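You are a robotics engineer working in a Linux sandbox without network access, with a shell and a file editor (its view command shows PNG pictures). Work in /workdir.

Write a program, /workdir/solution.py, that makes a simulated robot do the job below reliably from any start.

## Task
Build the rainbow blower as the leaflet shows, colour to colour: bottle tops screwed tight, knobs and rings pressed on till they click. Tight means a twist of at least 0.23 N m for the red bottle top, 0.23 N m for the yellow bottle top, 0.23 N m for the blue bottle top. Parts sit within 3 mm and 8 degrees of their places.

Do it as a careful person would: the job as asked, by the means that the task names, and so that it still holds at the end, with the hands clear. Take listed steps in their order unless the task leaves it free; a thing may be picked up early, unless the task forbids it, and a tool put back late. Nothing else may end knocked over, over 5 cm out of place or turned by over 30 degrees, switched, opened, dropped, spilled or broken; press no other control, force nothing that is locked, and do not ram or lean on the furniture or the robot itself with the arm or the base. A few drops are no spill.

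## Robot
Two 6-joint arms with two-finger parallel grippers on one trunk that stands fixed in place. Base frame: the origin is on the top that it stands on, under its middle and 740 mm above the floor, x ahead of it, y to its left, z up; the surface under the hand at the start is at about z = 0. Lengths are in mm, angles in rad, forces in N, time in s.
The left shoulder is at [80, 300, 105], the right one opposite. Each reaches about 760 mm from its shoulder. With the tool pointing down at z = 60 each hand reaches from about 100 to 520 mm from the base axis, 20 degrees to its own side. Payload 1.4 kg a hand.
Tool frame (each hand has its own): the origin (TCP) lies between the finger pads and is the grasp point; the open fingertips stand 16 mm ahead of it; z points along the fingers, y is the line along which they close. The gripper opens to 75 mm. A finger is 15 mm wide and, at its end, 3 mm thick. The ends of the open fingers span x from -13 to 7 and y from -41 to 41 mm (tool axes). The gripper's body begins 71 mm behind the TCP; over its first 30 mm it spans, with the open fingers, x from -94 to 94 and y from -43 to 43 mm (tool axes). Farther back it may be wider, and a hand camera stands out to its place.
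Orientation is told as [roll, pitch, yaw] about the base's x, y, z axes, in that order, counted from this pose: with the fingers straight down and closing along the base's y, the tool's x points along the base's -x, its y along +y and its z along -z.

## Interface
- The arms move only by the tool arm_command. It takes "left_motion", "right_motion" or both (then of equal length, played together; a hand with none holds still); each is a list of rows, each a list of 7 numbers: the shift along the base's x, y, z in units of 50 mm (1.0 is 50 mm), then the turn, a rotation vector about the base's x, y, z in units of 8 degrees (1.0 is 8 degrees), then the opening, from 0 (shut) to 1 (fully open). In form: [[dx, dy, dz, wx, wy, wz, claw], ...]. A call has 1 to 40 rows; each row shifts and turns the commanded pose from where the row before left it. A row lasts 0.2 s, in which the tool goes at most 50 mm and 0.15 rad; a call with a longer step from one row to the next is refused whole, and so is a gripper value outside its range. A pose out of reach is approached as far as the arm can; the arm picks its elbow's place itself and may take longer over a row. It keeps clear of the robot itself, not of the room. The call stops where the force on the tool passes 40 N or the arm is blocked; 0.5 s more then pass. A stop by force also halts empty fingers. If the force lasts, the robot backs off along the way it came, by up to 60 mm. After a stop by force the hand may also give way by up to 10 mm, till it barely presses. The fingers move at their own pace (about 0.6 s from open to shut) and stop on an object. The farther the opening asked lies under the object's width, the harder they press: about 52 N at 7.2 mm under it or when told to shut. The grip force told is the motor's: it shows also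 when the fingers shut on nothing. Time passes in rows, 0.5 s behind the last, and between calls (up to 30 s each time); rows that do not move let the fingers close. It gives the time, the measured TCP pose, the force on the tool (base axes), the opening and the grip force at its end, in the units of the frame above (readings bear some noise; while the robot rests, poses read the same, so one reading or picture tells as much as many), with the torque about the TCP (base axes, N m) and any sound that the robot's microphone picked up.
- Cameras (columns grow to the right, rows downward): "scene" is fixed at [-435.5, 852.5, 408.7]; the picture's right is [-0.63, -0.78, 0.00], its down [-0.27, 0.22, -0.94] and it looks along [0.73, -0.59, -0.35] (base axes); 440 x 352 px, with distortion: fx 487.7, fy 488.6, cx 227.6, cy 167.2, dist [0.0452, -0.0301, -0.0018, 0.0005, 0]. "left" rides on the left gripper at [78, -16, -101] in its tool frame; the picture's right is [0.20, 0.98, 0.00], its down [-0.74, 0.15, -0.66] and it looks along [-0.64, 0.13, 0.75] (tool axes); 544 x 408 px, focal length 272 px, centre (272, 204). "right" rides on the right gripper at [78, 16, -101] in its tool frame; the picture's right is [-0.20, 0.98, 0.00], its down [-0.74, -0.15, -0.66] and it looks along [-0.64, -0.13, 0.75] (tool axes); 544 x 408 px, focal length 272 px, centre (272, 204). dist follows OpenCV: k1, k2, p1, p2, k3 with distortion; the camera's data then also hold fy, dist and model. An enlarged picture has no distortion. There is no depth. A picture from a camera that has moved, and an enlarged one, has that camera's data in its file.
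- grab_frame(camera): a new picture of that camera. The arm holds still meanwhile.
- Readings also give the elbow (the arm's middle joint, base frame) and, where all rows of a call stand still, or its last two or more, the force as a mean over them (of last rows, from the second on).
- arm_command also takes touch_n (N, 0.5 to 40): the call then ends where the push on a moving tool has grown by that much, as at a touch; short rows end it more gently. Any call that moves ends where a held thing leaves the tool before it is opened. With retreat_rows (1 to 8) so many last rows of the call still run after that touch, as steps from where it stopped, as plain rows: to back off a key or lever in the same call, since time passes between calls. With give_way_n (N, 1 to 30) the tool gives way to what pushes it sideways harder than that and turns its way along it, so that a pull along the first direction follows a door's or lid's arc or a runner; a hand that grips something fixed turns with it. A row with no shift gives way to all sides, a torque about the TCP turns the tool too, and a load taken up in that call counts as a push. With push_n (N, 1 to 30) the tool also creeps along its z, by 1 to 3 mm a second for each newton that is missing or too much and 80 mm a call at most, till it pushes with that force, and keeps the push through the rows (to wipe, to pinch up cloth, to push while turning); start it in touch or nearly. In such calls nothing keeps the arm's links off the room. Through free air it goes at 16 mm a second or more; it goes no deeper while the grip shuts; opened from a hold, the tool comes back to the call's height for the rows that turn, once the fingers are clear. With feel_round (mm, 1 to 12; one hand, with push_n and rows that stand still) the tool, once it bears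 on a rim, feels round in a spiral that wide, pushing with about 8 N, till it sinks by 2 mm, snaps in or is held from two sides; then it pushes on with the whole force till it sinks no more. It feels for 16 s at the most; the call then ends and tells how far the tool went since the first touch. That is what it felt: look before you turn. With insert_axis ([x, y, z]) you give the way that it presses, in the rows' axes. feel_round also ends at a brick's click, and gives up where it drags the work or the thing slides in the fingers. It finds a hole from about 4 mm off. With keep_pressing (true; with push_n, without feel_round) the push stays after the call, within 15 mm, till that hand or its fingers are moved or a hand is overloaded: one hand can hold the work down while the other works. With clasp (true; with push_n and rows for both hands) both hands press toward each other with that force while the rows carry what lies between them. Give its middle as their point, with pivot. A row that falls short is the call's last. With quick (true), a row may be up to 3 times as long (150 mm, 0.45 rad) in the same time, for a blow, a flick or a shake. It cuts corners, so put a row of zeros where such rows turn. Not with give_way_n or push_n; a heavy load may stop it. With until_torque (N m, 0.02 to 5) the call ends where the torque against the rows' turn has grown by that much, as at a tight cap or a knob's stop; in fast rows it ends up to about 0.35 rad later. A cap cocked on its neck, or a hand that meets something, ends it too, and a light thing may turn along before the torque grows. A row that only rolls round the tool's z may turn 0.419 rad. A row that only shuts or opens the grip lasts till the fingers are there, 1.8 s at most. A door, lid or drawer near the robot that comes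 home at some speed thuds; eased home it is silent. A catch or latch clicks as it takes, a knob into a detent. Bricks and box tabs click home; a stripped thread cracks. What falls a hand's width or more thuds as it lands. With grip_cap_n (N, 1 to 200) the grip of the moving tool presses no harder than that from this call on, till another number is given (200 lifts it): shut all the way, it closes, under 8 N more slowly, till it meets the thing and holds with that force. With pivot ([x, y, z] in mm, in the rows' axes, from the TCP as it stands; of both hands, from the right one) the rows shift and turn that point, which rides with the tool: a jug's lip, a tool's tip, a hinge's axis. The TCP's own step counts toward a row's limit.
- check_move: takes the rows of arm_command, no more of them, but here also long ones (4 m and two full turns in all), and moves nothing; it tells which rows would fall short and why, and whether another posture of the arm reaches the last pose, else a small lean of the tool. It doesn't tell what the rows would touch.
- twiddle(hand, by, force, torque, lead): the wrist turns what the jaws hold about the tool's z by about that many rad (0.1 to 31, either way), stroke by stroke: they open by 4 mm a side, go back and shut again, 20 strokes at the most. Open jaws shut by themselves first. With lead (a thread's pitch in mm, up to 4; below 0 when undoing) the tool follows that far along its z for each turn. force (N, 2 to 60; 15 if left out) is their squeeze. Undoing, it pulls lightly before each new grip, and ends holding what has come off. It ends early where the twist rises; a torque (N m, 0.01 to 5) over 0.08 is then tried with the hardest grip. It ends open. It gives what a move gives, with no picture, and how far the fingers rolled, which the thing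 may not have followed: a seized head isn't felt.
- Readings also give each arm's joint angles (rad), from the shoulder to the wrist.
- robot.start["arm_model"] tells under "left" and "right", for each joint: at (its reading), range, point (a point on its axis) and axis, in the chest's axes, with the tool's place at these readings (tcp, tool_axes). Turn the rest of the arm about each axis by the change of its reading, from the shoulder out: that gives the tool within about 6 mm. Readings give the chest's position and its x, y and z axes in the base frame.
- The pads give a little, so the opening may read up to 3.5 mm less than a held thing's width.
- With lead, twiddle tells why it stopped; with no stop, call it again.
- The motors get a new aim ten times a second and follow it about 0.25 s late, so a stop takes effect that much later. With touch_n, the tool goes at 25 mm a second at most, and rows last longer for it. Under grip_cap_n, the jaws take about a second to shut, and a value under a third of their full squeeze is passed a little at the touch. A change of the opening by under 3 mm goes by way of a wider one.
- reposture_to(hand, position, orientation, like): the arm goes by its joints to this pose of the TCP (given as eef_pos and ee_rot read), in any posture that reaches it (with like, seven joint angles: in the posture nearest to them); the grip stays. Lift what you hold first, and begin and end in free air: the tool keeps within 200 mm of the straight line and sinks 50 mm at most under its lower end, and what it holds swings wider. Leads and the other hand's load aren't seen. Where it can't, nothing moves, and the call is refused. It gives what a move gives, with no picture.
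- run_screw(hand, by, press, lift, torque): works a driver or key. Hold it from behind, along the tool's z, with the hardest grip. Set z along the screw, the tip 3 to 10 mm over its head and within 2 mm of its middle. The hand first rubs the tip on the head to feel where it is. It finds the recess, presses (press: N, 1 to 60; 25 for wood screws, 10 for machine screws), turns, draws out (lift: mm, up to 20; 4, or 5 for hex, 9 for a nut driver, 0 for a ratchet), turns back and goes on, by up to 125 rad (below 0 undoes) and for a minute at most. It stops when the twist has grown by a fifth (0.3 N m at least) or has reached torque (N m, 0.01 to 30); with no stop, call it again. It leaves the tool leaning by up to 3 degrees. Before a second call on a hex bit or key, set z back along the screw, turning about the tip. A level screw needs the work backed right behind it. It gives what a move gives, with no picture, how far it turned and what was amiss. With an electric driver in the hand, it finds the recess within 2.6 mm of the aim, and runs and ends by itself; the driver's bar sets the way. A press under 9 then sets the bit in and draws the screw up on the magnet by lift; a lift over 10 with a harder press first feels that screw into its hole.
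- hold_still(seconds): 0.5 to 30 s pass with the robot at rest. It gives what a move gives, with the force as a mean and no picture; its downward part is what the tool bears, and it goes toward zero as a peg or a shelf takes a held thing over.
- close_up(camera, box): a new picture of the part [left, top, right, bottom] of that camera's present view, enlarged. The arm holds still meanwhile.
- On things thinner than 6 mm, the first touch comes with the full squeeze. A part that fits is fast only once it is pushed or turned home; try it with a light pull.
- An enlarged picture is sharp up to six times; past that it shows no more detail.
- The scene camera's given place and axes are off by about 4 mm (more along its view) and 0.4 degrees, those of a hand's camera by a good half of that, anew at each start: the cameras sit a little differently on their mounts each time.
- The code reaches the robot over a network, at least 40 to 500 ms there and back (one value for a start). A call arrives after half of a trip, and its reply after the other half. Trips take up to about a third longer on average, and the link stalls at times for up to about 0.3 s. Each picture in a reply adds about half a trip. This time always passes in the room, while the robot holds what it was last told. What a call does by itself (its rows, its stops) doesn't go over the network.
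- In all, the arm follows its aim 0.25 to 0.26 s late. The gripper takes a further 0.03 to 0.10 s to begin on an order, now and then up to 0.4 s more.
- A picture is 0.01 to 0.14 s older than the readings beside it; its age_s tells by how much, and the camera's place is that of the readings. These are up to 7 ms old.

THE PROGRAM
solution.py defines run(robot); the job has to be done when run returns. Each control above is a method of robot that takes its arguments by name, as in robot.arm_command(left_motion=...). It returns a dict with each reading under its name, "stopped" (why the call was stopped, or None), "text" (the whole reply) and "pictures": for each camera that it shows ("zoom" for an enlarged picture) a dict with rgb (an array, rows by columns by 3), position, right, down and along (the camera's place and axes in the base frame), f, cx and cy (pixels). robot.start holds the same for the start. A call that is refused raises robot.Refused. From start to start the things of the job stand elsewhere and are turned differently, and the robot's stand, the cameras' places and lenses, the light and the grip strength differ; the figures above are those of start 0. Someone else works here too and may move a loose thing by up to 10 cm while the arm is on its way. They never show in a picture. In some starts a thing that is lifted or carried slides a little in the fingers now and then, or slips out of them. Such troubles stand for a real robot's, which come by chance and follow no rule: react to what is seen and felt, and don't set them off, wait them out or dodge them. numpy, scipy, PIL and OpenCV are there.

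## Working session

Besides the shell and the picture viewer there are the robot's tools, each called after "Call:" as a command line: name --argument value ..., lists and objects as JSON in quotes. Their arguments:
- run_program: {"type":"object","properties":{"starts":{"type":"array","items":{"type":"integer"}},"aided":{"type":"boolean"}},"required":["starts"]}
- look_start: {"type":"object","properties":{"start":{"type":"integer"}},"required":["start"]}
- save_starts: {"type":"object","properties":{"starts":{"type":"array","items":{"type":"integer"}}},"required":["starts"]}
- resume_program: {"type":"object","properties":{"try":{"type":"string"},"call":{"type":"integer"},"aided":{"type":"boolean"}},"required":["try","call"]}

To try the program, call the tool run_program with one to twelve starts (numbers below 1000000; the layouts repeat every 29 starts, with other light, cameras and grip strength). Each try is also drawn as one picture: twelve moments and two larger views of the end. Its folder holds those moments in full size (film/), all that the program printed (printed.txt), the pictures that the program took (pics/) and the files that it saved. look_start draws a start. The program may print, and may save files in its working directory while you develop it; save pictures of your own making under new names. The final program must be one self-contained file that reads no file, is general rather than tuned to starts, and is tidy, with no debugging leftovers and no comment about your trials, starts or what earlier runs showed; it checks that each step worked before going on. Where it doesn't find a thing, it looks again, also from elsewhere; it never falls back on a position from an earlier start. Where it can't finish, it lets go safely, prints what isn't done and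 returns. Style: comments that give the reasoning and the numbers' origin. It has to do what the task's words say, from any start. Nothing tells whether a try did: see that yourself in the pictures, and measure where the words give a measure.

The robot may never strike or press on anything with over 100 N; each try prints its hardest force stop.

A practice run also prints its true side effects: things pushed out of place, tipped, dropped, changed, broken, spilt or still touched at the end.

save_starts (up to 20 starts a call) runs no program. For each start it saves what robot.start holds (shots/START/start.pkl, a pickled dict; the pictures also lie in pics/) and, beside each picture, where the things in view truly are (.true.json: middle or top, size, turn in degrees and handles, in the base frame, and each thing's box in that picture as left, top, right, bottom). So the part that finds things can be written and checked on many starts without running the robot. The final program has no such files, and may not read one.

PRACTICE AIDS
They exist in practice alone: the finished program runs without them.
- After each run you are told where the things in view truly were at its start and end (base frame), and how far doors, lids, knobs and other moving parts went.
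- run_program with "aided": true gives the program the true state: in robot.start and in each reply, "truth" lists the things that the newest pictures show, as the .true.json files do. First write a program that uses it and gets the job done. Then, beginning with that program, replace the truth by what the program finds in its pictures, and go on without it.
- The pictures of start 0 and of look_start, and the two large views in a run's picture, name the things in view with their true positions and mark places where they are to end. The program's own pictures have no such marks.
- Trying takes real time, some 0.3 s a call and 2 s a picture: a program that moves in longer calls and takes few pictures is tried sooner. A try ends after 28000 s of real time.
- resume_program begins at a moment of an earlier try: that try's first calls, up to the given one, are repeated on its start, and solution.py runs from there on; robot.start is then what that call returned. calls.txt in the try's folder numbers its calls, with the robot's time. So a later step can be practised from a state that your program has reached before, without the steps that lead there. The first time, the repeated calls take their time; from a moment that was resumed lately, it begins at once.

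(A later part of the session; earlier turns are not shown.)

```bash
cd /workdir; ls runs | tail -10; for s in 0 1 2 3 4 7 11 12; do echo "== $s"; grep "TROUBLE\|built\|Not done\|tight" runs/025_start$s/out.txt | sed -E 's/^\[ *([0-9]+) +[0-9.]+\] +\.? ?/\1 /; s/TROUBLE //' | cut -c1-90 | awk '{k=$0; sub(/^[0-9]+ /,"",k); if(k==p){c++}else{if(c)printf " (+%d)",c; if(NR>1)printf "\n"; printf "%s",$0; c=0}; p=k} END{if(c)printf " (+%d)",c; print ""}'; done
```

```text
024_start5
025_solution.py
025_start0
025_start1
025_start11
025_start12
025_start2
025_start3
025_start4
025_start7
== 0
62 DROP red knob 0 [186.55, -14.24, 67.3]
62 red knob: dropped on purpose
78 red knob: the red knob is not where it was
141 red knob: the red knob does not go into its seat (+5)
577 Not done: red knob, red valve, yellow valve, blue valve, red bottle, yellow bottle, bl
== 1
68 DROP yellow knob 1 [262.62, -30.86, 84.89]
68 yellow knob: dropped on purpose
80 yellow knob: the yellow knob is not where it was
188 yellow knob: the yellow knob does not go into its seat (+5)
604 Not done: yellow knob, red valve, yellow valve, blue valve, red bottle, yellow bottle,
== 2
60 DROP red knob 2 [305.7, 300.85, 79.02]
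60 red knob: dropped on purpose
91 red knob: the red knob does not go into its seat
167 blue knob: the blue knob does not go into its seat
257 DROP check valve 0 [221.56, 280.56, 72.04]
257 red valve: dropped on purpose
325 blue valve: neither arm can get it to its place (+7)
390 Not done: blue valve, red bottle, yellow bottle, blue bottle, red pad, yellow pad, blu
== 3
61 DROP blue knob 0 [308.8, -532.78, 69.55]
61 blue knob: dropped on purpose
72 blue knob: the blue knob is not where it was
210 DROP check valve 0 [504.26, 104.93, 60.94]
210 red valve: dropped on purpose
342 DROP red bottle top 0 [155.29, -161.38, 75.36]
342 red bottle: dropped on purpose
356 red bottle: the red bottle top is not where it was
406 red bottle: the air box was not where it had been
536 The red bottle top is tight: 0.53 N m after 729 degrees.
638 The blue bottle top is tight: 0.48 N m after 739 degrees.
744 The yellow bottle top is tight: 0.60 N m after 733 degrees.
762 DROP yellow terry pad 0 [361.24, -383.48, 70.8]
762 yellow pad: dropped on purpose
878 DROP red clamp ring 2 [418.93, 38.35, 117.49]
878 red ring: dropped on purpose
1002 The blower is built.
== 4
70 DROP red knob 2 [225.38, -45.15, 48.8]
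70 red knob: dropped on purpose
83 red knob: the red knob is not where it was (+6)
215 Not done: red knob, red valve, yellow valve, blue valve, red bottle, yellow bottle, bl
== 7
61 DROP red knob 0 [273.85, -505.16, 73.91]
61 red knob: dropped on purpose
72 red knob: the red knob is not where it was
190 DROP check valve 0 [413.05, 38.21, 66.28]
190 red valve: dropped on purpose
271 blue valve: neither arm can get it to its place (+7)
331 Not done: blue valve, red bottle, yellow bottle, blue bottle, red pad, yellow pad, blu
== 11
70 DROP blue knob 0 [153.08, -32.94, 71.18]
70 blue knob: dropped on purpose
193 DROP check valve 2 [388.53, 270.61, 62.5]
193 red valve: dropped on purpose
256 blue valve: neither arm can get it to its place (+7)
331 Not done: blue valve, red bottle, yellow bottle, blue bottle, red pad, yellow pad, blu
== 12
68 DROP red knob 1 [301.84, -87.92, 71.91]
68 red knob: dropped on purpose
173 DROP check valve 1 [317.1, -127.9, 79.11]
173 red valve: dropped on purpose
254 blue valve: the right hand is held up short of its aim
307 DROP yellow bottle top 1 [209.61, -147.58, 85.21]
307 yellow bottle: dropped on purpose
409 The yellow bottle top is tight: 0.47 N m after 730 degrees.
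510 The blue bottle top is tight: 0.49 N m after 735 degrees.
537 red bottle: the left hand is held up short of its aim
660 The red bottle top is tight: 0.48 N m after 737 degrees.
677 DROP blue terry pad 1 [132.5, -144.83, 148.56]
677 blue pad: dropped on purpose
793 DROP yellow clamp ring 1 [219.22, -136.47, 152.31]
793 yellow ring: dropped on purpose
947 The blower is built.
```

```bash
cd /workdir; ls; ls src tools exp; wc -l src/*.py; ls runs | tail -30
```

```text
exp
pics
runs
shots
solution.py
src
start0
tools
view
exp:
base.py
bot.py
bot2.py
dims.py
drop.py
e1.py
e2.py
fric.py
kin0.py
mk.sh
selfc.py
selfc2.py
selfc3.py
stiff.py
stiff2.py
surv.py
truecal.py
vis0.py

src:
00_head.py
10_kin.py
20_arm.py
30_things.py
40_vision.py
50_world.py
60_plan.py
70_build.py

tools:
calls.py
devwrap.py
ends.py
fake.py
hist.py
joins.py
layout.py
lib.py
meas.py
mk.sh
mont.py
plans.py
rp.py
seg.sh
sights.py
sub.py
   113 src/00_head.py
    54 src/10_kin.py
   228 src/20_arm.py
   148 src/30_things.py
   444 src/40_vision.py
   401 src/50_world.py
   206 src/60_plan.py
   623 src/70_build.py
  2217 total
021_start4
021_start5
021_start6
021_start7
021_start8
021_start9
022_start14
023_solution.py
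023_start10
023_start14
023_start15
023_start16
023_start17
023_start18
023_start20
023_start21
023_start5
023_start6
023_start8
023_start9
024_start5
025_solution.py
025_start0
025_start1
025_start11
025_start12
025_start2
025_start3
025_start4
025_start7
```

```bash
cd /workdir; cat src/00_head.py src/30_things.py
```

```text
"""Builds the rainbow blower: knobs, check valves, bottle tops, terry pads, clamp rings.

The joint readings put a hand several millimetres and degrees beside its true place, while the
parts fit within about one millimetre. So the program
  1. looks over the table with both hand cameras, fits a shape model to every part it sees, and
     works out each arm's reading errors from how these sightings agree (World);
  2. fetches the parts in the leaflet's order along paths checked against that map (Planner);
  3. measures the held part and its seat in one and the same picture, where the arm's errors
     cancel, joins them by feel, and looks again to confirm the result (Builder).

Lengths are in mm and angles in rad. A pose is a 4 x 4 matrix. The "hand frame" is the tool frame
turned over: origin at the TCP, z up the fingers, y along their closing line, x away from the
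camera. A hand that points straight down and looks ahead therefore has the base's axes.
"""
from collections import Counter, namedtuple
from contextlib import suppress

import cv2
import numpy as np
from scipy.sparse.csgraph import dijkstra
from scipy.spatial.transform import Rotation

X, Y, Z = 0, 1, 2
DEG = np.pi / 180
TURNS = np.arange(0, 360, 7.5) * DEG       # once round, in the steps that the searches take
CIRCLE = np.c_[np.cos(TURNS), np.sin(TURNS), 0 * TURNS]


class Trouble(Exception):
    """A step didn't work; the text says what was seen or felt."""


SETBACKS = (Trouble, ValueError)           # numpy raises the latter if a fit has no solution


# ---------------------------------------------------------------------------------------------
# Poses
# ---------------------------------------------------------------------------------------------

def norm(v):
    return np.linalg.norm(v, axis=-1)


def unit(v):
    v = np.asarray(v, float)
    return v / np.maximum(norm(v), 1e-12)[..., None]


def shift(x=0., y=0., z=0.):
    """The pose (or stack of poses) that only shifts."""
    x, y, z = np.broadcast_arrays(x, y, z)
    pose = np.tile(np.eye(4), x.shape + (1, 1))
    pose[..., X, 3], pose[..., Y, 3], pose[..., Z, 3] = x, y, z
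    return pose


def about(axis, angle):
    """The pose (or stack of poses) that only turns about X, Y or Z."""
    angle = np.asarray(angle, float)
    i, j = (axis + 1) % 3, (axis + 2) % 3
    pose = np.tile(np.eye(4), angle.shape + (1, 1))
    pose[..., i, i] = pose[..., j, j] = np.cos(angle)
    pose[..., j, i] = np.sin(angle)
    pose[..., i, j] = -np.sin(angle)
    return pose


def make_pose(axes, place):
    pose = np.eye(4)
    pose[:3, :3], pose[:3, 3] = Rotation.from_matrix(axes).as_matrix(), place
    return pose


def inverse(pose):
    return np.linalg.inv(pose)


def apply(pose, points):
    return points @ np.swapaxes(pose[..., :3, :3], -1, -2) + (
        pose[:3, 3] if pose.ndim == 2 else pose[..., None, :3, 3])


def gap(start, end):
    """Shift and rotation vector, in the outer axes, that take one pose to another."""
    turn = Rotation.from_matrix(end[..., :3, :3] @ np.swapaxes(start[..., :3, :3], -1, -2))
    return np.concatenate([end[..., :3, 3] - start[..., :3, 3], turn.as_rotvec()], -1)


def nudge(pose, step):
    """The opposite of gap: the pose after such a shift and turn."""
    turned = Rotation.from_rotvec(step[3:]).as_matrix() @ pose[:3, :3]
    return make_pose(turned, pose[:3, 3] + step[:3])


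def with_axis(pose, axis):
    """The pose after the least turn that lays its z along the axis."""
    normal = np.cross(pose[:3, Z], axis)
    angle = np.arctan2(norm(normal), pose[:3, Z] @ axis)
    return nudge(pose, np.r_[0, 0, 0, unit(normal) * angle])


def tilt(pose):
    return np.arccos(np.clip(pose[Z, Z], -1, 1))


def heading(pose):
    return np.arctan2(pose[..., Y, X], pose[..., X, X])


def wrap(angle):
    return (angle + np.pi) % (2 * np.pi) - np.pi


# ---------------------------------------------------------------------------------------------
# The kit (sizes measured in enlarged pictures of the parts)
# ---------------------------------------------------------------------------------------------

RED, YELLOW, BLUE, WHITE = range(4)
COLOUR_NAMES = ('red', 'yellow', 'blue', 'white')
OWN, DULL, UNSURE, NOTHING = -1, -2, -3, -4     # the thing's colour; none of these; either; air

# A shape is a stack of tubes: inner radius, outer radius, foot, top, colour. Its origin is the
# middle of its foot as it stands in the leaflet. Of a bottle top only the band is drawn, the rest
# is clear; the band's inside is washed out by the plastic, and a valve's upright side mirrors the
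# mat, so their colours are unsure.
SHAPES = {
    'knob': [(0, 11.35, 0.5, 15.8, OWN), (0, 11.9, 15.8, 18.2, OWN), (0, 11.2, 18.2, 19.2, OWN)],
    'valve': [(0, 13.3, 0, 2.1, UNSURE), (7.5, 13.3, 2.1, 2.3, OWN), (0, 7, 2.3, 25.7, UNSURE),
              (0, 7, 25.7, 25.9, OWN), (0, 5.6, 25.9, 27.7, OWN)],
    'bottle': [(26.3, 26.4, 54.3, 70.9, OWN), (26.1, 26.3, 54.3, 70.9, UNSURE)],
    'pad': [(0, 23, 0, 7.4, DULL), (0, 26.1, 7.4, 10.2, OWN), (0, 25.5, 10.2, 12, OWN)],
    'ring': [(26.8, 29.4, 0.5, 2, OWN), (26.8, 30.05, 2, 19.1, OWN), (22.7, 30, 19.1, 20.1, OWN)],
    'socket': [(14.05, 18.25, 0, 12.7, OWN), (14.7, 18.3, 12.7, 13.5, OWN)],
    'spindle': [(13.3, 17.05, 0, 0.2, OWN), (0, 4, 0, 12, UNSURE)],
}
COLLAR = CIRCLE * 13 + [0, 0, 13]          # the thin coloured ring on a bottle top's neck
END_FOR_END = shift(z=sum(SHAPES['bottle'][0][2:4])) @ about(Y, np.pi)      # its band stays in place
# The whole body as a stack of drums (radius, foot, top): what it rests on, what to keep clear of.
BODIES = {'knob': [(12, 0, 20)], 'valve': [(13.5, 0, 2.3), (7, 2.3, 28)],
          'bottle': [(14.5, 0, 24), (21, 24, 42), (26.5, 42, 84)],
          'pad': [(23, 0, 7.4), (26, 7.4, 13)], 'ring': [(30.25, 0, 21)]}
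BULK = {kind: np.max(drums, axis=0)[::2] for kind, drums in BODIES.items()}     # radius and height
KINDS = tuple(BODIES)                      # in the leaflet's order
COLOURS = (RED, YELLOW, BLUE)
# The air box's origin is on the table under the yellow socket; x runs from red to blue.
BOX_TOP, SOCKET_PITCH, SPINDLE_ROW = 32., 95., -59.
BOX_MIDDLE, BOX_HALF = (0., -22., 16.), (135., 60., 16.)
# Height of a part's foot over the box's top where it clears everything (a bottle top's neck passes
# over the valve's stem), where it meets its seat's rim, under which it is surely inside, where it
# comes to rest, and where the pictures show it once it is home; and its hardest push, in N.
Seat = namedtuple('Seat', 'clear rim inside rest home push')
SEATS = {'knob': Seat(14., 14., 7., 0., 1., 20.), 'valve': Seat(14., 14., 7., 0., 0., 4.),
         'bottle': Seat(28., 14., 11.5, 9., 2.5, 5.), 'pad': Seat(87., 87., 85., 81., 81., 4.),
         'ring': Seat(94., 94., 86., 77., 76., 20.)}
CLICKING = ('knob', 'ring')


def on_box(fitting, colour):
    """Where that colour's 'socket' or 'spindle' stands on the box."""
    return shift((colour - YELLOW) * SOCKET_PITCH, SPINDLE_ROW * (fitting == 'spindle'), BOX_TOP)


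def tubes_of(kind, colour, place=(0, 0, 0)):
    x, y, z = place
    return [(x, y, inner, outer, foot + z, top + z, colour if shade == OWN else shade)
            for inner, outer, foot, top, shade in SHAPES[kind]]


class Thing:
    def __init__(self, kind, colour, pose):
        self.kind, self.colour, self.pose = kind, colour, pose
        self.seat = None                   # once on the box: its pose there
        self.fast = False                  # pressed or screwed home
        if kind == 'box':
            tubes = [(x, BOX_MIDDLE[Y], 0, BOX_HALF[Y], 0, BOX_TOP - 0.3, DULL) for x in (-75, 0, 75)]
            for fitting in ('socket', 'spindle'):
                for hue in COLOURS:
                    tubes += tubes_of(fitting, hue, on_box(fitting, hue)[:3, 3])
        else:
            tubes = tubes_of(kind, colour)
        self.tubes = np.array(tubes, float)
        self.radius = (norm(self.tubes[:, :2]) + self.tubes[:, 3]).max()
        painted = self.tubes[self.tubes[:, 6] >= 0]
        self.paint_height = painted[painted[:, 3].argmax(), 4:6].mean()

    def __str__(self):
        words = {'knob': 'knob', 'valve': 'check valve', 'bottle': 'bottle top',
                 'pad': 'terry pad', 'ring': 'clamp ring', 'box': 'air box'}
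        shade = '' if self.colour in (None, WHITE) else COLOUR_NAMES[self.colour] + ' '
        return shade + words.get(self.kind, self.kind)

    def at(self, pose):
        return Thing(self.kind, self.colour, pose)

    def painted_over(self):
        """The same with its own colour all over."""
        thing = self.at(self.pose)
        thing.tubes[:, 6] = self.colour
        return thing

    def grown(self, margin):
        """Its painted tubes alone, thickened by that much all round."""
        thing = self.at(self.pose)
        thing.tubes = self.tubes[self.tubes[:, 6] != DULL] + margin * np.array([0, 0, -1, 1, -1, 1, 0])
        thing.tubes[:, 2] = np.maximum(thing.tubes[:, 2], 0)
        return thing

    @property
    def place(self):
        return self.pose[:3, 3]

    @property
    def paint_middle(self):
        return self.place + self.pose[:3, Z] * self.paint_height

    @property
    def middle(self):
        return self.place + self.pose[:3, Z] * BULK[self.kind][1] / 2

    @property
    def lowest(self):
        angle = tilt(self.pose)
        return self.place[Z] + min(z * np.cos(angle) - radius * np.sin(angle)
                                   for radius, *ends in BODIES[self.kind] for z in ends)

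    def lying(self, angle, towards, place):
        """Its pose when tipped by that angle towards a heading, resting on a place under its middle."""
        tipped = self.at(about(Z, towards) @ about(Y, angle))
        return shift(*place - np.r_[tipped.middle[:2], tipped.lowest]) @ tipped.pose

    def meet(self, eye, rays):
        """For each ray from the eye: how far it runs to the thing (or inf), and the colour there."""
        eye, rays = (eye - self.place) @ self.pose[:3, :3], rays @ self.pose[:3, :3]
        x, y, inner, outer, foot, top, _ = self.tubes.T[:, :, None]
        rise = np.where(abs(rays[:, Z]) < 1e-9, 1e-9, rays[:, Z])
        enter, leave = np.sort([(foot - eye[Z]) / rise, (top - eye[Z]) / rise], axis=0)
        dx, dy, flat = eye[X] - x, eye[Y] - y, rays[:, X] ** 2 + rays[:, Y] ** 2 + 1e-12
        closest = -(dx * rays[:, X] + dy * rays[:, Y]) / flat
        miss = dx ** 2 + dy ** 2 - closest ** 2 * flat
        wall, bore = (np.sqrt(np.maximum(r ** 2 - miss, 0) / flat) for r in (outer, inner))
        run = np.maximum(enter, closest - wall)
        run = np.where(abs(run - closest) < bore, closest + bore, run)
        run = np.where((wall > 0) & (run <= np.minimum(leave, closest + wall)) & (run > 0), run, np.inf)
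        return run.min(0), self.tubes[run.argmin(0), 6].astype(int)


def is_upright(part):
    return tilt(part.pose) < 10 * DEG


def cast(things, eye, rays):
    """For each ray: depth, colour and index of the first thing that it meets."""
    depth, colour = np.full(len(rays), np.inf), np.full(len(rays), NOTHING)
    owner = np.full(len(rays), -1)
    for index, thing in enumerate(things):
        run, shade = thing.meet(eye, rays)
        first = run < depth
        depth[first], colour[first], owner[first] = run[first], shade[first], index
    return depth, colour, owner
```

```bash
cd /workdir; cat src/40_vision.py
```

```text
# ---------------------------------------------------------------------------------------------
# Seeing
# ---------------------------------------------------------------------------------------------

MAT_TINT = np.array([-0.22, 0.])      # log(red / green), log(blue / green) of the mat in white light
# A finger in the hand frame, slice by slice: z, its far edge in x, its thickness. The near edge is
# at x = -7.
FINGER = [(-16., 5., 2.5), (12., 31., 7.), (54., 92., 23.5), (72., 94., 23.5)]


def tints(rgb):
    logs = np.log(rgb + 6)            # the 6 keeps the grain of dark pixels from passing for colour
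    return logs[..., 0] - logs[..., 1], logs[..., 2] - logs[..., 1]


def is_mat(a, b, _brightness=None):
    return (a < -0.13) & (a > -0.35) & (abs(b) < 0.12)


def mat_balance(rgb):
    """Gains that undo the light's and the camera's cast, and the mat's brightness in red."""
    a, b = tints(rgb[::4, ::4].astype(np.float32))
    mat = (a < -0.09) & (abs(b) < 0.25)
    if mat.mean() < 0.03:
        return np.ones(3, np.float32), float(np.median(rgb[..., 0]))
    cast_a, cast_b = np.clip(np.array([np.median(a[mat]), np.median(b[mat])]) - MAT_TINT, -0.15, 0.15)
    gains = np.exp(-np.float32([cast_a, 0, cast_b]))
    return gains, float(np.median(rgb[::4, ::4, 0][mat]) * gains[0])


class View:
    """A picture of a hand camera, and where that camera truly was."""

    def __init__(self, arm, picture, whole=None):
        self.arm = arm
        # The camera's told place and the hand's reading agree within 1.5 mm, unless the arm has crept on.
        told = camera_pose(picture) @ inverse(arm.told_mount)
        if norm(gap(told, hand_pose(arm.side, arm.read))[:3]) > 2:
            arm.read = joints_for(arm.side, told)
        self.read = arm.read
        # An enlarged picture may show no mat, and takes its balance from the whole one.
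        self.gains, self.mat = (whole.gains, whole.mat) if whole else mat_balance(picture['rgb'])
        self.rgb = picture['rgb'].astype(np.float32) * self.gains
        self.size = np.array(self.rgb.shape[1::-1])
        self.focal, self.centre = picture['f'], np.array([picture['cx'], picture['cy']]) - 0.5
        self.sightings = []
        self.opening = arm.opening
        self.locate()

    def locate(self):
        """Places the view by what is now known of the arm's errors."""
        self.pose = self.arm.camera(self.read, self.arm.error)
        self.axes, self.eye = self.pose[:3, :3], self.pose[:3, 3]
        self.hand_pose = self.arm.pose_at(self.read)
        self.hand, self.blobs = self.hand_mask(self.opening), {}

    def project(self, points):
        local = (points - self.eye) @ self.axes
        return local[..., :2] / np.maximum(local[..., 2:], 1) * self.focal + self.centre

    def depth(self, points):
        return (points - self.eye) @ self.axes[:, Z]

    def rays(self, pixels):
        flat = (pixels - self.centre) / self.focal
        return np.concatenate([flat, np.ones(flat.shape[:-1] + (1,))], -1) @ self.axes.T

    def on_level(self, pixels, height):
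        rays = self.rays(pixels)
        return self.eye + rays * ((height - self.eye[Z]) / np.minimum(rays[..., 2:], -0.02))

    def hand_mask(self, opening):
        """The pixels that the gripper may hide, with 1.2 mm to spare."""
        rail = max(40, opening / 2 + 23)
        solids = [np.array([(x, y, z) for x in (-6, 94) for y in (-rail, rail) for z in (68, 86)])]
        for way in (-1, 1):
            slices = [[(x, way * (opening / 2 + y), z) for x in (-7, far) for y in (0, thick)]
                      for z, far, thick in FINGER]
            solids += [np.array(low + high) for low, high in zip(slices[:-1], slices[1:])]
        mask = np.zeros(self.rgb.shape[:2], np.uint8)
        for solid in solids:
            grown = (solid[:, None] + 1.2 * np.vstack([np.eye(3), -np.eye(3)])).reshape(-1, 3)
            outline = np.clip(self.project(apply(self.hand_pose, grown)), -2e4, 2e4)
            cv2.fillConvexPoly(mask, cv2.convexHull(np.int32(np.round(outline))), 1)
        return mask > 0

    def shows(self, pixels, border=0):
        """Whether pixels are inside the picture and not behind the gripper."""
        inside = ((pixels >= border) & (pixels <= self.size - 1 - border)).all(-1)
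        column, row = np.moveaxis(np.int32(np.clip(np.round(pixels), 0, self.size - 1)), -1, 0)
        return inside & ~self.hand[row, column]

    def clearness(self, points):
        """From 0 to 1: how well it would show a part at each of these points."""
        shown = self.shows(self.project(points), 20) & (self.depth(points) > 50)
        return shown * np.exp(-(norm(points - self.eye) / 450) ** 4)

    def blur(self, point):
        """By how much the view may misplace a part there, for the errors left after calibration."""
        return 5 + (norm(point - self.eye) / 75) ** 2

    def sample(self, pixels):
        pixels = pixels.astype(np.float32)
        return cv2.remap(self.rgb, pixels[..., 0], pixels[..., 1], cv2.INTER_LINEAR,
                         borderMode=cv2.BORDER_REPLICATE)

    def strength(self, rgb, colour):
        """Above 0 where pixels have that colour. The limits lie between the tints of the paints
        (red 1.2, -0.1; yellow 0.2, -1.4; blue -0.55, 0.6), the wood (0.4, -0.6) and the mat."""
        a, b = tints(rgb)
        if colour == RED:
            return a + np.minimum(b, 0) - 0.35
        if colour == YELLOW:
            return -b - 1.6 * np.maximum(a, 0) - 0.3
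        if colour == BLUE:
            return b - 0.25
        neutral = 3 * np.minimum(np.minimum(a + 0.11, 0.2 - a), 0.25 - abs(b))
        return np.minimum(neutral, np.log((rgb[..., 0] + 1) / (1.05 * self.mat)))

    def on_mat(self, place, radius):
        """Whether there is mat around a place; there is none round the leaflet's drawings."""
        pixels = self.project(place * [1, 1, 0] + np.vstack([CIRCLE * (radius + 8), CIRCLE * (radius + 25)]))
        return is_mat(*tints(self.sample(pixels[None])[0, self.shows(pixels)])).sum() > 9

    def patches(self, colour):
        """The picture's connected patches of a colour, numbered from 1."""
        if colour not in self.blobs:
            mask = np.uint8((self.strength(self.rgb, colour) > 0) & ~self.hand)
            # Closing bridges glints on a bottle top and the holes in a valve's flange.
            mask = cv2.morphologyEx(mask, cv2.MORPH_CLOSE, np.ones((3, 3), np.uint8))
            self.blobs[colour] = cv2.connectedComponents(mask)[1].astype(np.int16)
        return self.blobs[colour]

    def near(self, thing, things):
        """Those of the things that may hide this one or adjoin it in the picture."""
        def cone(item):
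            to = item.place + item.pose[:3, Z] * item.tubes[:, 5].max() / 2 - self.eye
            return unit(to), np.hypot(item.radius, item.tubes[:, 5].max() / 2) / norm(to)
        way, width = cone(thing)
        return [other for other in things if other is not thing
                and norm(cone(other)[0] - way) < 1.2 * (cone(other)[1] + width)]


class Match:
    """Compares the pixels that a thing should colour in a view with those that have its colour."""

    def __init__(self, view, thing, others=()):
        self.score = self.shown = 0.
        self.numbers = self.due = self.seen = []
        if thing.colour == WHITE and tilt(thing.pose) > 20 * DEG:      # its sides no longer mirror the mat
            thing = thing.painted_over()
        corners = [(x * r, y * r, z) for r, *ends in thing.tubes[:, 3:6]
                   for x in (-1, 1) for y in (-1, 1) for z in ends]
        corners = apply(thing.pose, np.array(corners))
        if view.depth(corners).min() < 20:
            return
        spots = view.project(corners)
        low, high = spots.min(0), spots.max(0)
        low, high, step = low - 0.15 * (high - low), high + 0.15 * (high - low), (high - low).max() / 44
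        step = max(1, int(step))
        pixels = np.mgrid[int(low[0]):int(high[0]) + 1:step,
                          int(low[1]):int(high[1]) + 1:step].reshape(2, -1).T
        _, colour, owner = cast([thing, *others], view.eye, view.rays(pixels))
        due = (colour == thing.colour) & (owner == 0)
        whole = cast([thing], view.eye, view.rays(pixels))[1] == thing.colour if others else due
        judged = view.shows(pixels) & (colour != UNSURE) & ((colour != thing.colour) | due)
        pixels, due = pixels[judged], due[judged]
        if due.sum() < 8:
            return
        numbers = view.patches(thing.colour)[pixels[:, 1], pixels[:, 0]]
        self.numbers = np.unique(numbers[due & (numbers > 0)])
        seen = np.isin(numbers, self.numbers)
        self.score = (seen & due).sum() / (seen | due).sum()
        self.shown = due.sum() / max(1, whole.sum())
        self.due, self.seen = pixels[due], pixels[seen]


def slide_onto(view, thing, others=(), patch=None):
    """Shifts a guess on its level till its paint is centred on a patch, or on what it overlaps."""
    match = Match(view, thing, others)
    for _ in range(3):
        patch = match.seen if patch is None else patch
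        if not len(patch) or not len(match.due):
            break
        middle = thing.paint_middle
        aim = view.project(middle) + patch.mean(0) - match.due.mean(0)
        thing.pose = shift(*(view.on_level(aim, middle[Z]) - middle)) @ thing.pose
        match, patch = Match(view, thing, others), None
    return match


def outline(view, thing, others):
    """Points on the thing (in its frame) where its paint ends against something else, with the
    outward direction in the picture and the paint's colour."""
    if thing.colour == WHITE:              # its sides stand out too, by brightness if not by tint
        thing = thing.painted_over()
    eye = (view.eye - thing.place) @ thing.pose[:3, :3]
    points, ways, colours = [], [], []
    for x, y, inner, outer, foot, top, colour in thing.tubes[thing.tubes[:, 6] >= 0]:
        before = len(points)
        per_mm = view.focal / norm(eye - [x, y, foot]) / 3            # one point in three pixels
        for radius in {inner, outer} - {0}:
            turn = np.linspace(0, 2 * np.pi, int(np.clip(2 * np.pi * radius * per_mm, 24, 100)), False)
            for z in (foot, top) if top - foot > 0.3 else (top,):
                points += list(np.c_[x + radius * np.cos(turn), y + radius * np.sin(turn), z + 0 * turn])
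                ways += list(np.c_[-np.sin(turn), np.cos(turn), 0 * turn])
        away = np.hypot(eye[X] - x, eye[Y] - y)
        if away > outer and top - foot > 3:                           # the two sides of the wall
            for way in (-1, 1):
                turn = np.arctan2(eye[Y] - y, eye[X] - x) + way * np.arccos(outer / away)
                for z in np.linspace(foot, top, int(np.clip((top - foot) * per_mm / 2, 2, 16)) + 2)[1:-1]:
                    points.append((x + outer * np.cos(turn), y + outer * np.sin(turn), z))
                    ways.append((0, 0, 1))
        colours += [int(colour)] * (len(points) - before)
    points, ways, colours = np.array(points), np.array(ways), np.array(colours)
    placed = apply(thing.pose, points)
    pixels, depth = view.project(placed), view.depth(placed)
    normals = unit(view.project(apply(thing.pose, points + 0.05 * ways)) - pixels)[:, ::-1] * [1, -1]

    def beside(distance):
        return cast([thing, *others], view.eye, view.rays(pixels + distance * normals))

    (_, left, left_owner), (_, right, right_owner) = beside(0.6), beside(-0.6)
    flipped = (left == colours) & (left_owner == 0)
    keep = flipped != ((right == colours) & (right_owner == 0))
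    normals[flipped] *= -1
    (out_depth, outside, _), (_, inside, owner) = beside(2.5), beside(-1.5)
    keep &= (inside == colours) & (owner == 0) & (outside != colours) & (outside != UNSURE)
    keep &= (out_depth > depth - 3) & (depth > 20) & view.shows(pixels, 4)
    return points[keep], normals[keep], colours[keep]


def find_edges(view, pixels, normals, colours, reach):
    """How far along each normal the paint really ends, within reach pixels, and whether it does."""
    steps = np.arange(-reach - 1.5, reach + 1.6, 0.5)
    profile = view.sample(pixels[:, None] + steps[:, None] * normals[:, None])
    paint = np.zeros(profile.shape[:2], np.float32)
    for colour in set(colours):
        paint[colours == colour] = np.clip(view.strength(profile[colours == colour], colour), -0.3, 0.3)
    # White is bright in every channel. The running maximum from outside fills the flange's holes.
    white = np.clip(np.log((profile[colours == WHITE].min(-1) + 6) / (view.mat + 6)), -0.6, 0.7)
    paint[colours == WHITE] = np.maximum.accumulate(white[:, ::-1], axis=1)[:, ::-1]
    drop, steps = paint[:, :-6] - paint[:, 6:], steps[3:-3]
    best = (drop * (1 - 0.5 * abs(steps) / reach)).argmax(1)
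    found, offsets = drop[np.arange(len(best)), best] > 0.15, steps[best]
    # The edge lies where a blurred pixel is half paint and half background.
    steps = np.arange(-2.5, 2.51, 0.25)
    for _ in range(3):
        profile = view.sample(pixels[:, None] + (offsets[:, None] + steps)[..., None] * normals[:, None])
        dull = np.where(colours == WHITE, 0.5, 0.85)[:, None, None]     # hue counts more than shade
        profile = profile - dull * profile.mean(-1, keepdims=True)
        outside = profile[:, -3:].mean(1, keepdims=True)
        contrast = profile[:, :3].mean(1, keepdims=True) - outside
        share = ((profile - outside) * contrast).sum(-1) / ((contrast ** 2).sum(-1) + 1e-6)
        offsets = offsets + np.clip((np.clip(share, 0, 1)[:, 2:-2].mean(1) - 0.5) * 4.25, -1.2, 1.2)
    return offsets, found


class Fit:
    """Moves a thing till its outline lies on the edges in the views.

    doubt: how far the first guess may be off, in shift and turn along the base's axes.
    reaches: how far to look for the edges in each round, in pixels of a whole picture.
    A seventh unknown is the width by which blur and glare seem to swell the paint."""

    def __init__(self, views, thing, others, doubt, reaches=(5, 3, 2)):
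        guess, swell = thing.pose, 0.
        prior = np.diag(1 / np.r_[doubt, 0.3] ** 2)
        self.support, self.count, self.certainty = 0., 0, np.zeros((6, 6))
        for reach in reaches:
            edges, expected = [], 0
            for view in views:
                points, normals, colours = outline(view, thing, view.near(thing, others))
                expected += len(points)
                if len(points):
                    zoom = np.sqrt(view.focal / 272)
                    pixels = view.project(apply(thing.pose, points))
                    offsets, found = find_edges(view, pixels, normals, colours, round(reach * zoom ** 2))
                    edges.append((view, zoom, points[found], normals[found],
                                  (pixels + offsets[:, None] * normals)[found]))
            if sum(len(edge[2]) for edge in edges) < 8:
                self.support, self.count = 0., 0
                return
            for width in np.maximum(reach / np.array([2, 3.5, 5, 6.5]), 0.45):
                matrix, vector, self.count = np.zeros((7, 7)), np.zeros(7), 0
                for view, zoom, points, normals, targets in edges:
                    placed = apply(thing.pose, points)
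                    local = (placed - view.eye) @ view.axes
                    miss = ((targets - view.project(placed)) * normals).sum(1) / zoom - swell
                    slope = np.c_[normals, -(normals * local[:, :2]).sum(1) / local[:, Z]] @ view.axes.T
                    slope *= view.focal / local[:, 2:] / zoom
                    slope = np.c_[slope, np.cross(placed - thing.place, slope), np.ones(len(miss))]
                    weight = 1 / (1 + (miss / width) ** 2) ** 2 / (1.5 * width) ** 2
                    matrix += slope.T @ (slope * weight[:, None])
                    vector += slope.T @ (weight * miss)
                    self.count += int((abs(miss) < 0.8).sum())
                # Nothing shows how a round thing is turned about its own axis; that stays as it is.
                spin = np.r_[0, 0, 0, thing.pose[:3, Z], 0] * (0 if thing.kind == 'box' else 1e3)
                step = np.linalg.solve(matrix + prior + np.outer(spin, spin), vector + prior @ np.r_[gap(thing.pose, guess), -swell])
                thing.pose, swell = nudge(thing.pose, step[:6]), swell + step[6]
            self.support = self.count / expected
        # What the edges alone say about the pose, as the inverse of a covariance.
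        self.certainty = matrix[:6, :6] - np.outer(matrix[6, :6], matrix[6, :6]) / (matrix[6, 6] + prior[6, 6])


def spot_upright(view, slack, known=()):
    """All upright parts and box fittings that the view shows besides known ones, each with its Fit.

    slack: by how much the view's height over the table may be wrong."""
    found = []
    for colour in (*COLOURS, WHITE):
        patches = view.patches(colour)
        areas = np.bincount(patches.ravel())
        explained = {0, *(number for shade, number in known if shade == colour)}
        for number in np.argsort(-areas):
            if number in explained or areas[number] < 24:
                continue
            pixels = np.argwhere(patches == number)[:, ::-1]
            tried = []
            for kind in ['valve'] if colour == WHITE else set(SHAPES) - {'valve'}:
                level = BOX_TOP if kind in ('socket', 'spindle') else 0.
                thing = Thing(kind, colour, np.eye(4))
                place = view.on_level(pixels.mean(0), level + thing.paint_height)
                if norm(place - view.eye) > 620:
                    continue
                across = np.ptp(view.on_level(pixels, level + thing.paint_height)
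                                @ unit(np.cross(place - view.eye, [0, 0, 1]) + 1e-6))
                if 0.6 < across / (2 * thing.radius) < 1.45 and (level or view.on_mat(place, thing.radius)):
                    thing.pose = shift(place[X], place[Y], level)
                    tried.append((slide_onto(view, thing, patch=pixels).score, level, thing))
            fitted = []
            for score, level, thing in sorted(tried, key=lambda entry: -entry[0])[:2]:
                if score > 0.3:
                    fit = Fit([view], thing, [], [30, 30, slack / 2, slack / 600, slack / 600, 1])
                    match = Match(view, thing)
                    if (match.score > 0.58 and match.shown > 0.6 and fit.support > 0.5
                            and abs(thing.place[Z] - level) < slack + 8):
                        fitted.append((match.score + fit.support - abs(thing.place[Z] - level) / slack / 5,
                                       thing, fit, match))
            if fitted:
                _, thing, fit, match = max(fitted, key=lambda entry: entry[0])
                explained |= set(match.numbers)
                found.append((thing, fit))
    return found


def collar_share(view, bottle):
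    """How much of a bottle top's collar shows in its colour, clear of the band."""
    near = 1.3 * np.mgrid[-2:3, -2:3].reshape(2, -1).T * view.focal / view.depth(bottle.place)
    pixels = (view.project(apply(bottle.pose, COLLAR))[:, None] + near).reshape(-1, 2)
    band = bottle.grown(1.5).meet(view.eye, view.rays(pixels))[0]
    painted = view.strength(view.sample(pixels[None])[0], bottle.colour) > 0
    return (painted & view.shows(pixels) & np.isinf(band)).reshape(len(COLLAR), -1).any(1).mean()


def likelihood(view, part, level):
    """What speaks for or against a pose, besides the fit of its outline."""
    worth = 0.05 * is_upright(part) - abs(part.lowest - level) / 60      # few things float or sink
    if part.kind == 'bottle':
        # The band looks the same from both ends. A bottle top that lies freely has its neck down,
        # 79 degrees from upright; any pose past that needs the collar as a witness.
        collar = min(collar_share(view, part) / 0.25, 1)
        worth += 0.2 * collar - 0.7 * (1 - collar) * (tilt(part.pose) > 84 * DEG)
    return worth


def spot_anyhow(view, part, patch, others, levels):
    """The pose of a part that lies any way round on one of these levels, and how well it suits a
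    patch in a close-up: about 2 at best."""
    tried = []
    for level in levels:
        for angle in np.array([0, 30, 60, 90, 105, 140, 180]) * DEG:
            for towards in TURNS[::4] if 0 < angle < np.pi else [0]:
                guess = part.at(part.lying(angle, towards, np.array([0, 0, level])))
                middle = guess.paint_middle
                guess.pose = shift(*view.on_level(patch.mean(0), middle[Z]) - middle) @ guess.pose
                tried.append((slide_onto(view, guess, others, patch).score, level, guess))
    tried.sort(key=lambda entry: -entry[0])
    rated = []
    for _, level, guess in tried[:10] + [entry for entry in tried[10:] if tilt(entry[2].pose) == 0]:
        fit = Fit([view], guess, others, [20, 20, 10, 0.2, 0.2, 0.2], (8, 5, 3, 2, 1))
        worth = fit.support * (fit.count > 25) + Match(view, guess, others).score
        for seen in [guess] + [part.at(guess.pose @ END_FOR_END)] * (part.kind == 'bottle'):
            # One view tells distance poorly, so a small gap to the level is closed along the ray.
            ray, sunk = seen.middle - view.eye, (level - seen.lowest) * (abs(level - seen.lowest) < 12)
            rated.append((worth + likelihood(view, seen, level), shift(*ray * sunk / ray[Z]) @ seen.pose))
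    rated.sort(key=lambda entry: -entry[0])
    worth, pose = rated[0]
    shown = Match(view, part.at(pose), others).shown       # many poses suit a part that is half hidden
    note('anyhow', str(part), [(round(float(w), 2), round(tilt(p) / DEG), round(p[Z, 3])) for w, p in rated[:4]], shown, rated[0][1][:3, 2:].T)
    return worth - 1.2 * max(0, 0.7 - shown), pose


def best_cover(view, thing, poses):
    """The first of these poses that puts most of the thing's painted rims on their colour."""
    cover = np.zeros(len(poses))
    for x, y, inner, outer, foot, top, colour in thing.tubes[thing.tubes[:, 6] >= 0]:
        rim = CIRCLE[::3] * max(outer - 1.5, (inner + outer) / 2) + [x, y, 0]
        rim[::2, Z], rim[1::2, Z] = foot + 0.1 * (top - foot), top - 0.1 * (top - foot)
        pixels = view.project(apply(poses, rim))
        column, row = np.moveaxis(np.int32(np.clip(pixels, 0, view.size - 1)), -1, 0)
        painted = view.patches(int(colour))[row, column] > 0
        cover += (view.shows(pixels) * np.where(painted, 1, -0.3)).sum(-1)
    return poses[cover.argmax()]


def guesses_near(view, part, others):
    """Poses to try for a part that may show up to 24 mm beside its mapped place, the best first."""
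    nearby = shift(*np.array(sorted(np.mgrid[-24:25:2, -24:25:2].reshape(2, -1).T, key=norm)).T)
    guesses = [part.at(part.pose), part.at(best_cover(view, part, nearby @ part.pose)), part]
    slide_onto(view, guesses[0], others)
    return [guess.pose for guess in sorted(guesses, key=lambda guess: -Match(view, guess, others).score)]


def find_mount(arm, views):
    """Corrects the camera's place on the gripper by where it sees the open fingertips.

    The fingers stay put from view to view, so they are dark where every view is dark."""
    view = views[0]
    across, along = np.meshgrid(np.arange(-22, 22, 0.25), np.arange(22, -26, -0.25))
    matrix, vector = np.zeros((3, 3)), np.zeros(3)
    for way in (-1, 1):
        tip = np.array([-4.7, way * (FULL_OPENING / 2 + 1), -15.7])      # its rounded corner
        end, root = view.project(apply(view.hand_pose, np.array([tip, tip + [0, 2 * way, 20]])))
        up = unit(end - root)
        pixels = end + across[..., None] * [-up[1], up[0]] + along[..., None] * up
        levels = np.array([v.sample(pixels)[..., 1] / v.mat for v in views])
        level = levels.max(0)
        limit = (np.median(level[:20]) + np.percentile(level[-30:], 10)) / 2
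        numbers = cv2.connectedComponents(np.uint8(level < limit))[1]
        finger = numbers == np.bincount(numbers[-1], numbers[-1] > 0).argmax()
        row = np.argmax(finger.sum(1) >= 10)                  # 2.5 pixels: the tip's own width
        if not 4 < row < len(finger) - 20 or finger[row + 16].sum() > 70:
            return
        ray = view.rays(pixels[row, int(np.flatnonzero(finger[row + 8]).mean())])
        ray = unit(ray @ view.hand_pose[:3, :3])
        square = np.eye(3) - np.outer(ray, ray)
        matrix += square
        vector += square @ tip
    place = np.linalg.solve(matrix, vector)
    if norm(place - arm.mount[:3, 3]) < 12:    # five times the mount's usual error
        arm.mount = make_pose(arm.mount[:3, :3], place)
```

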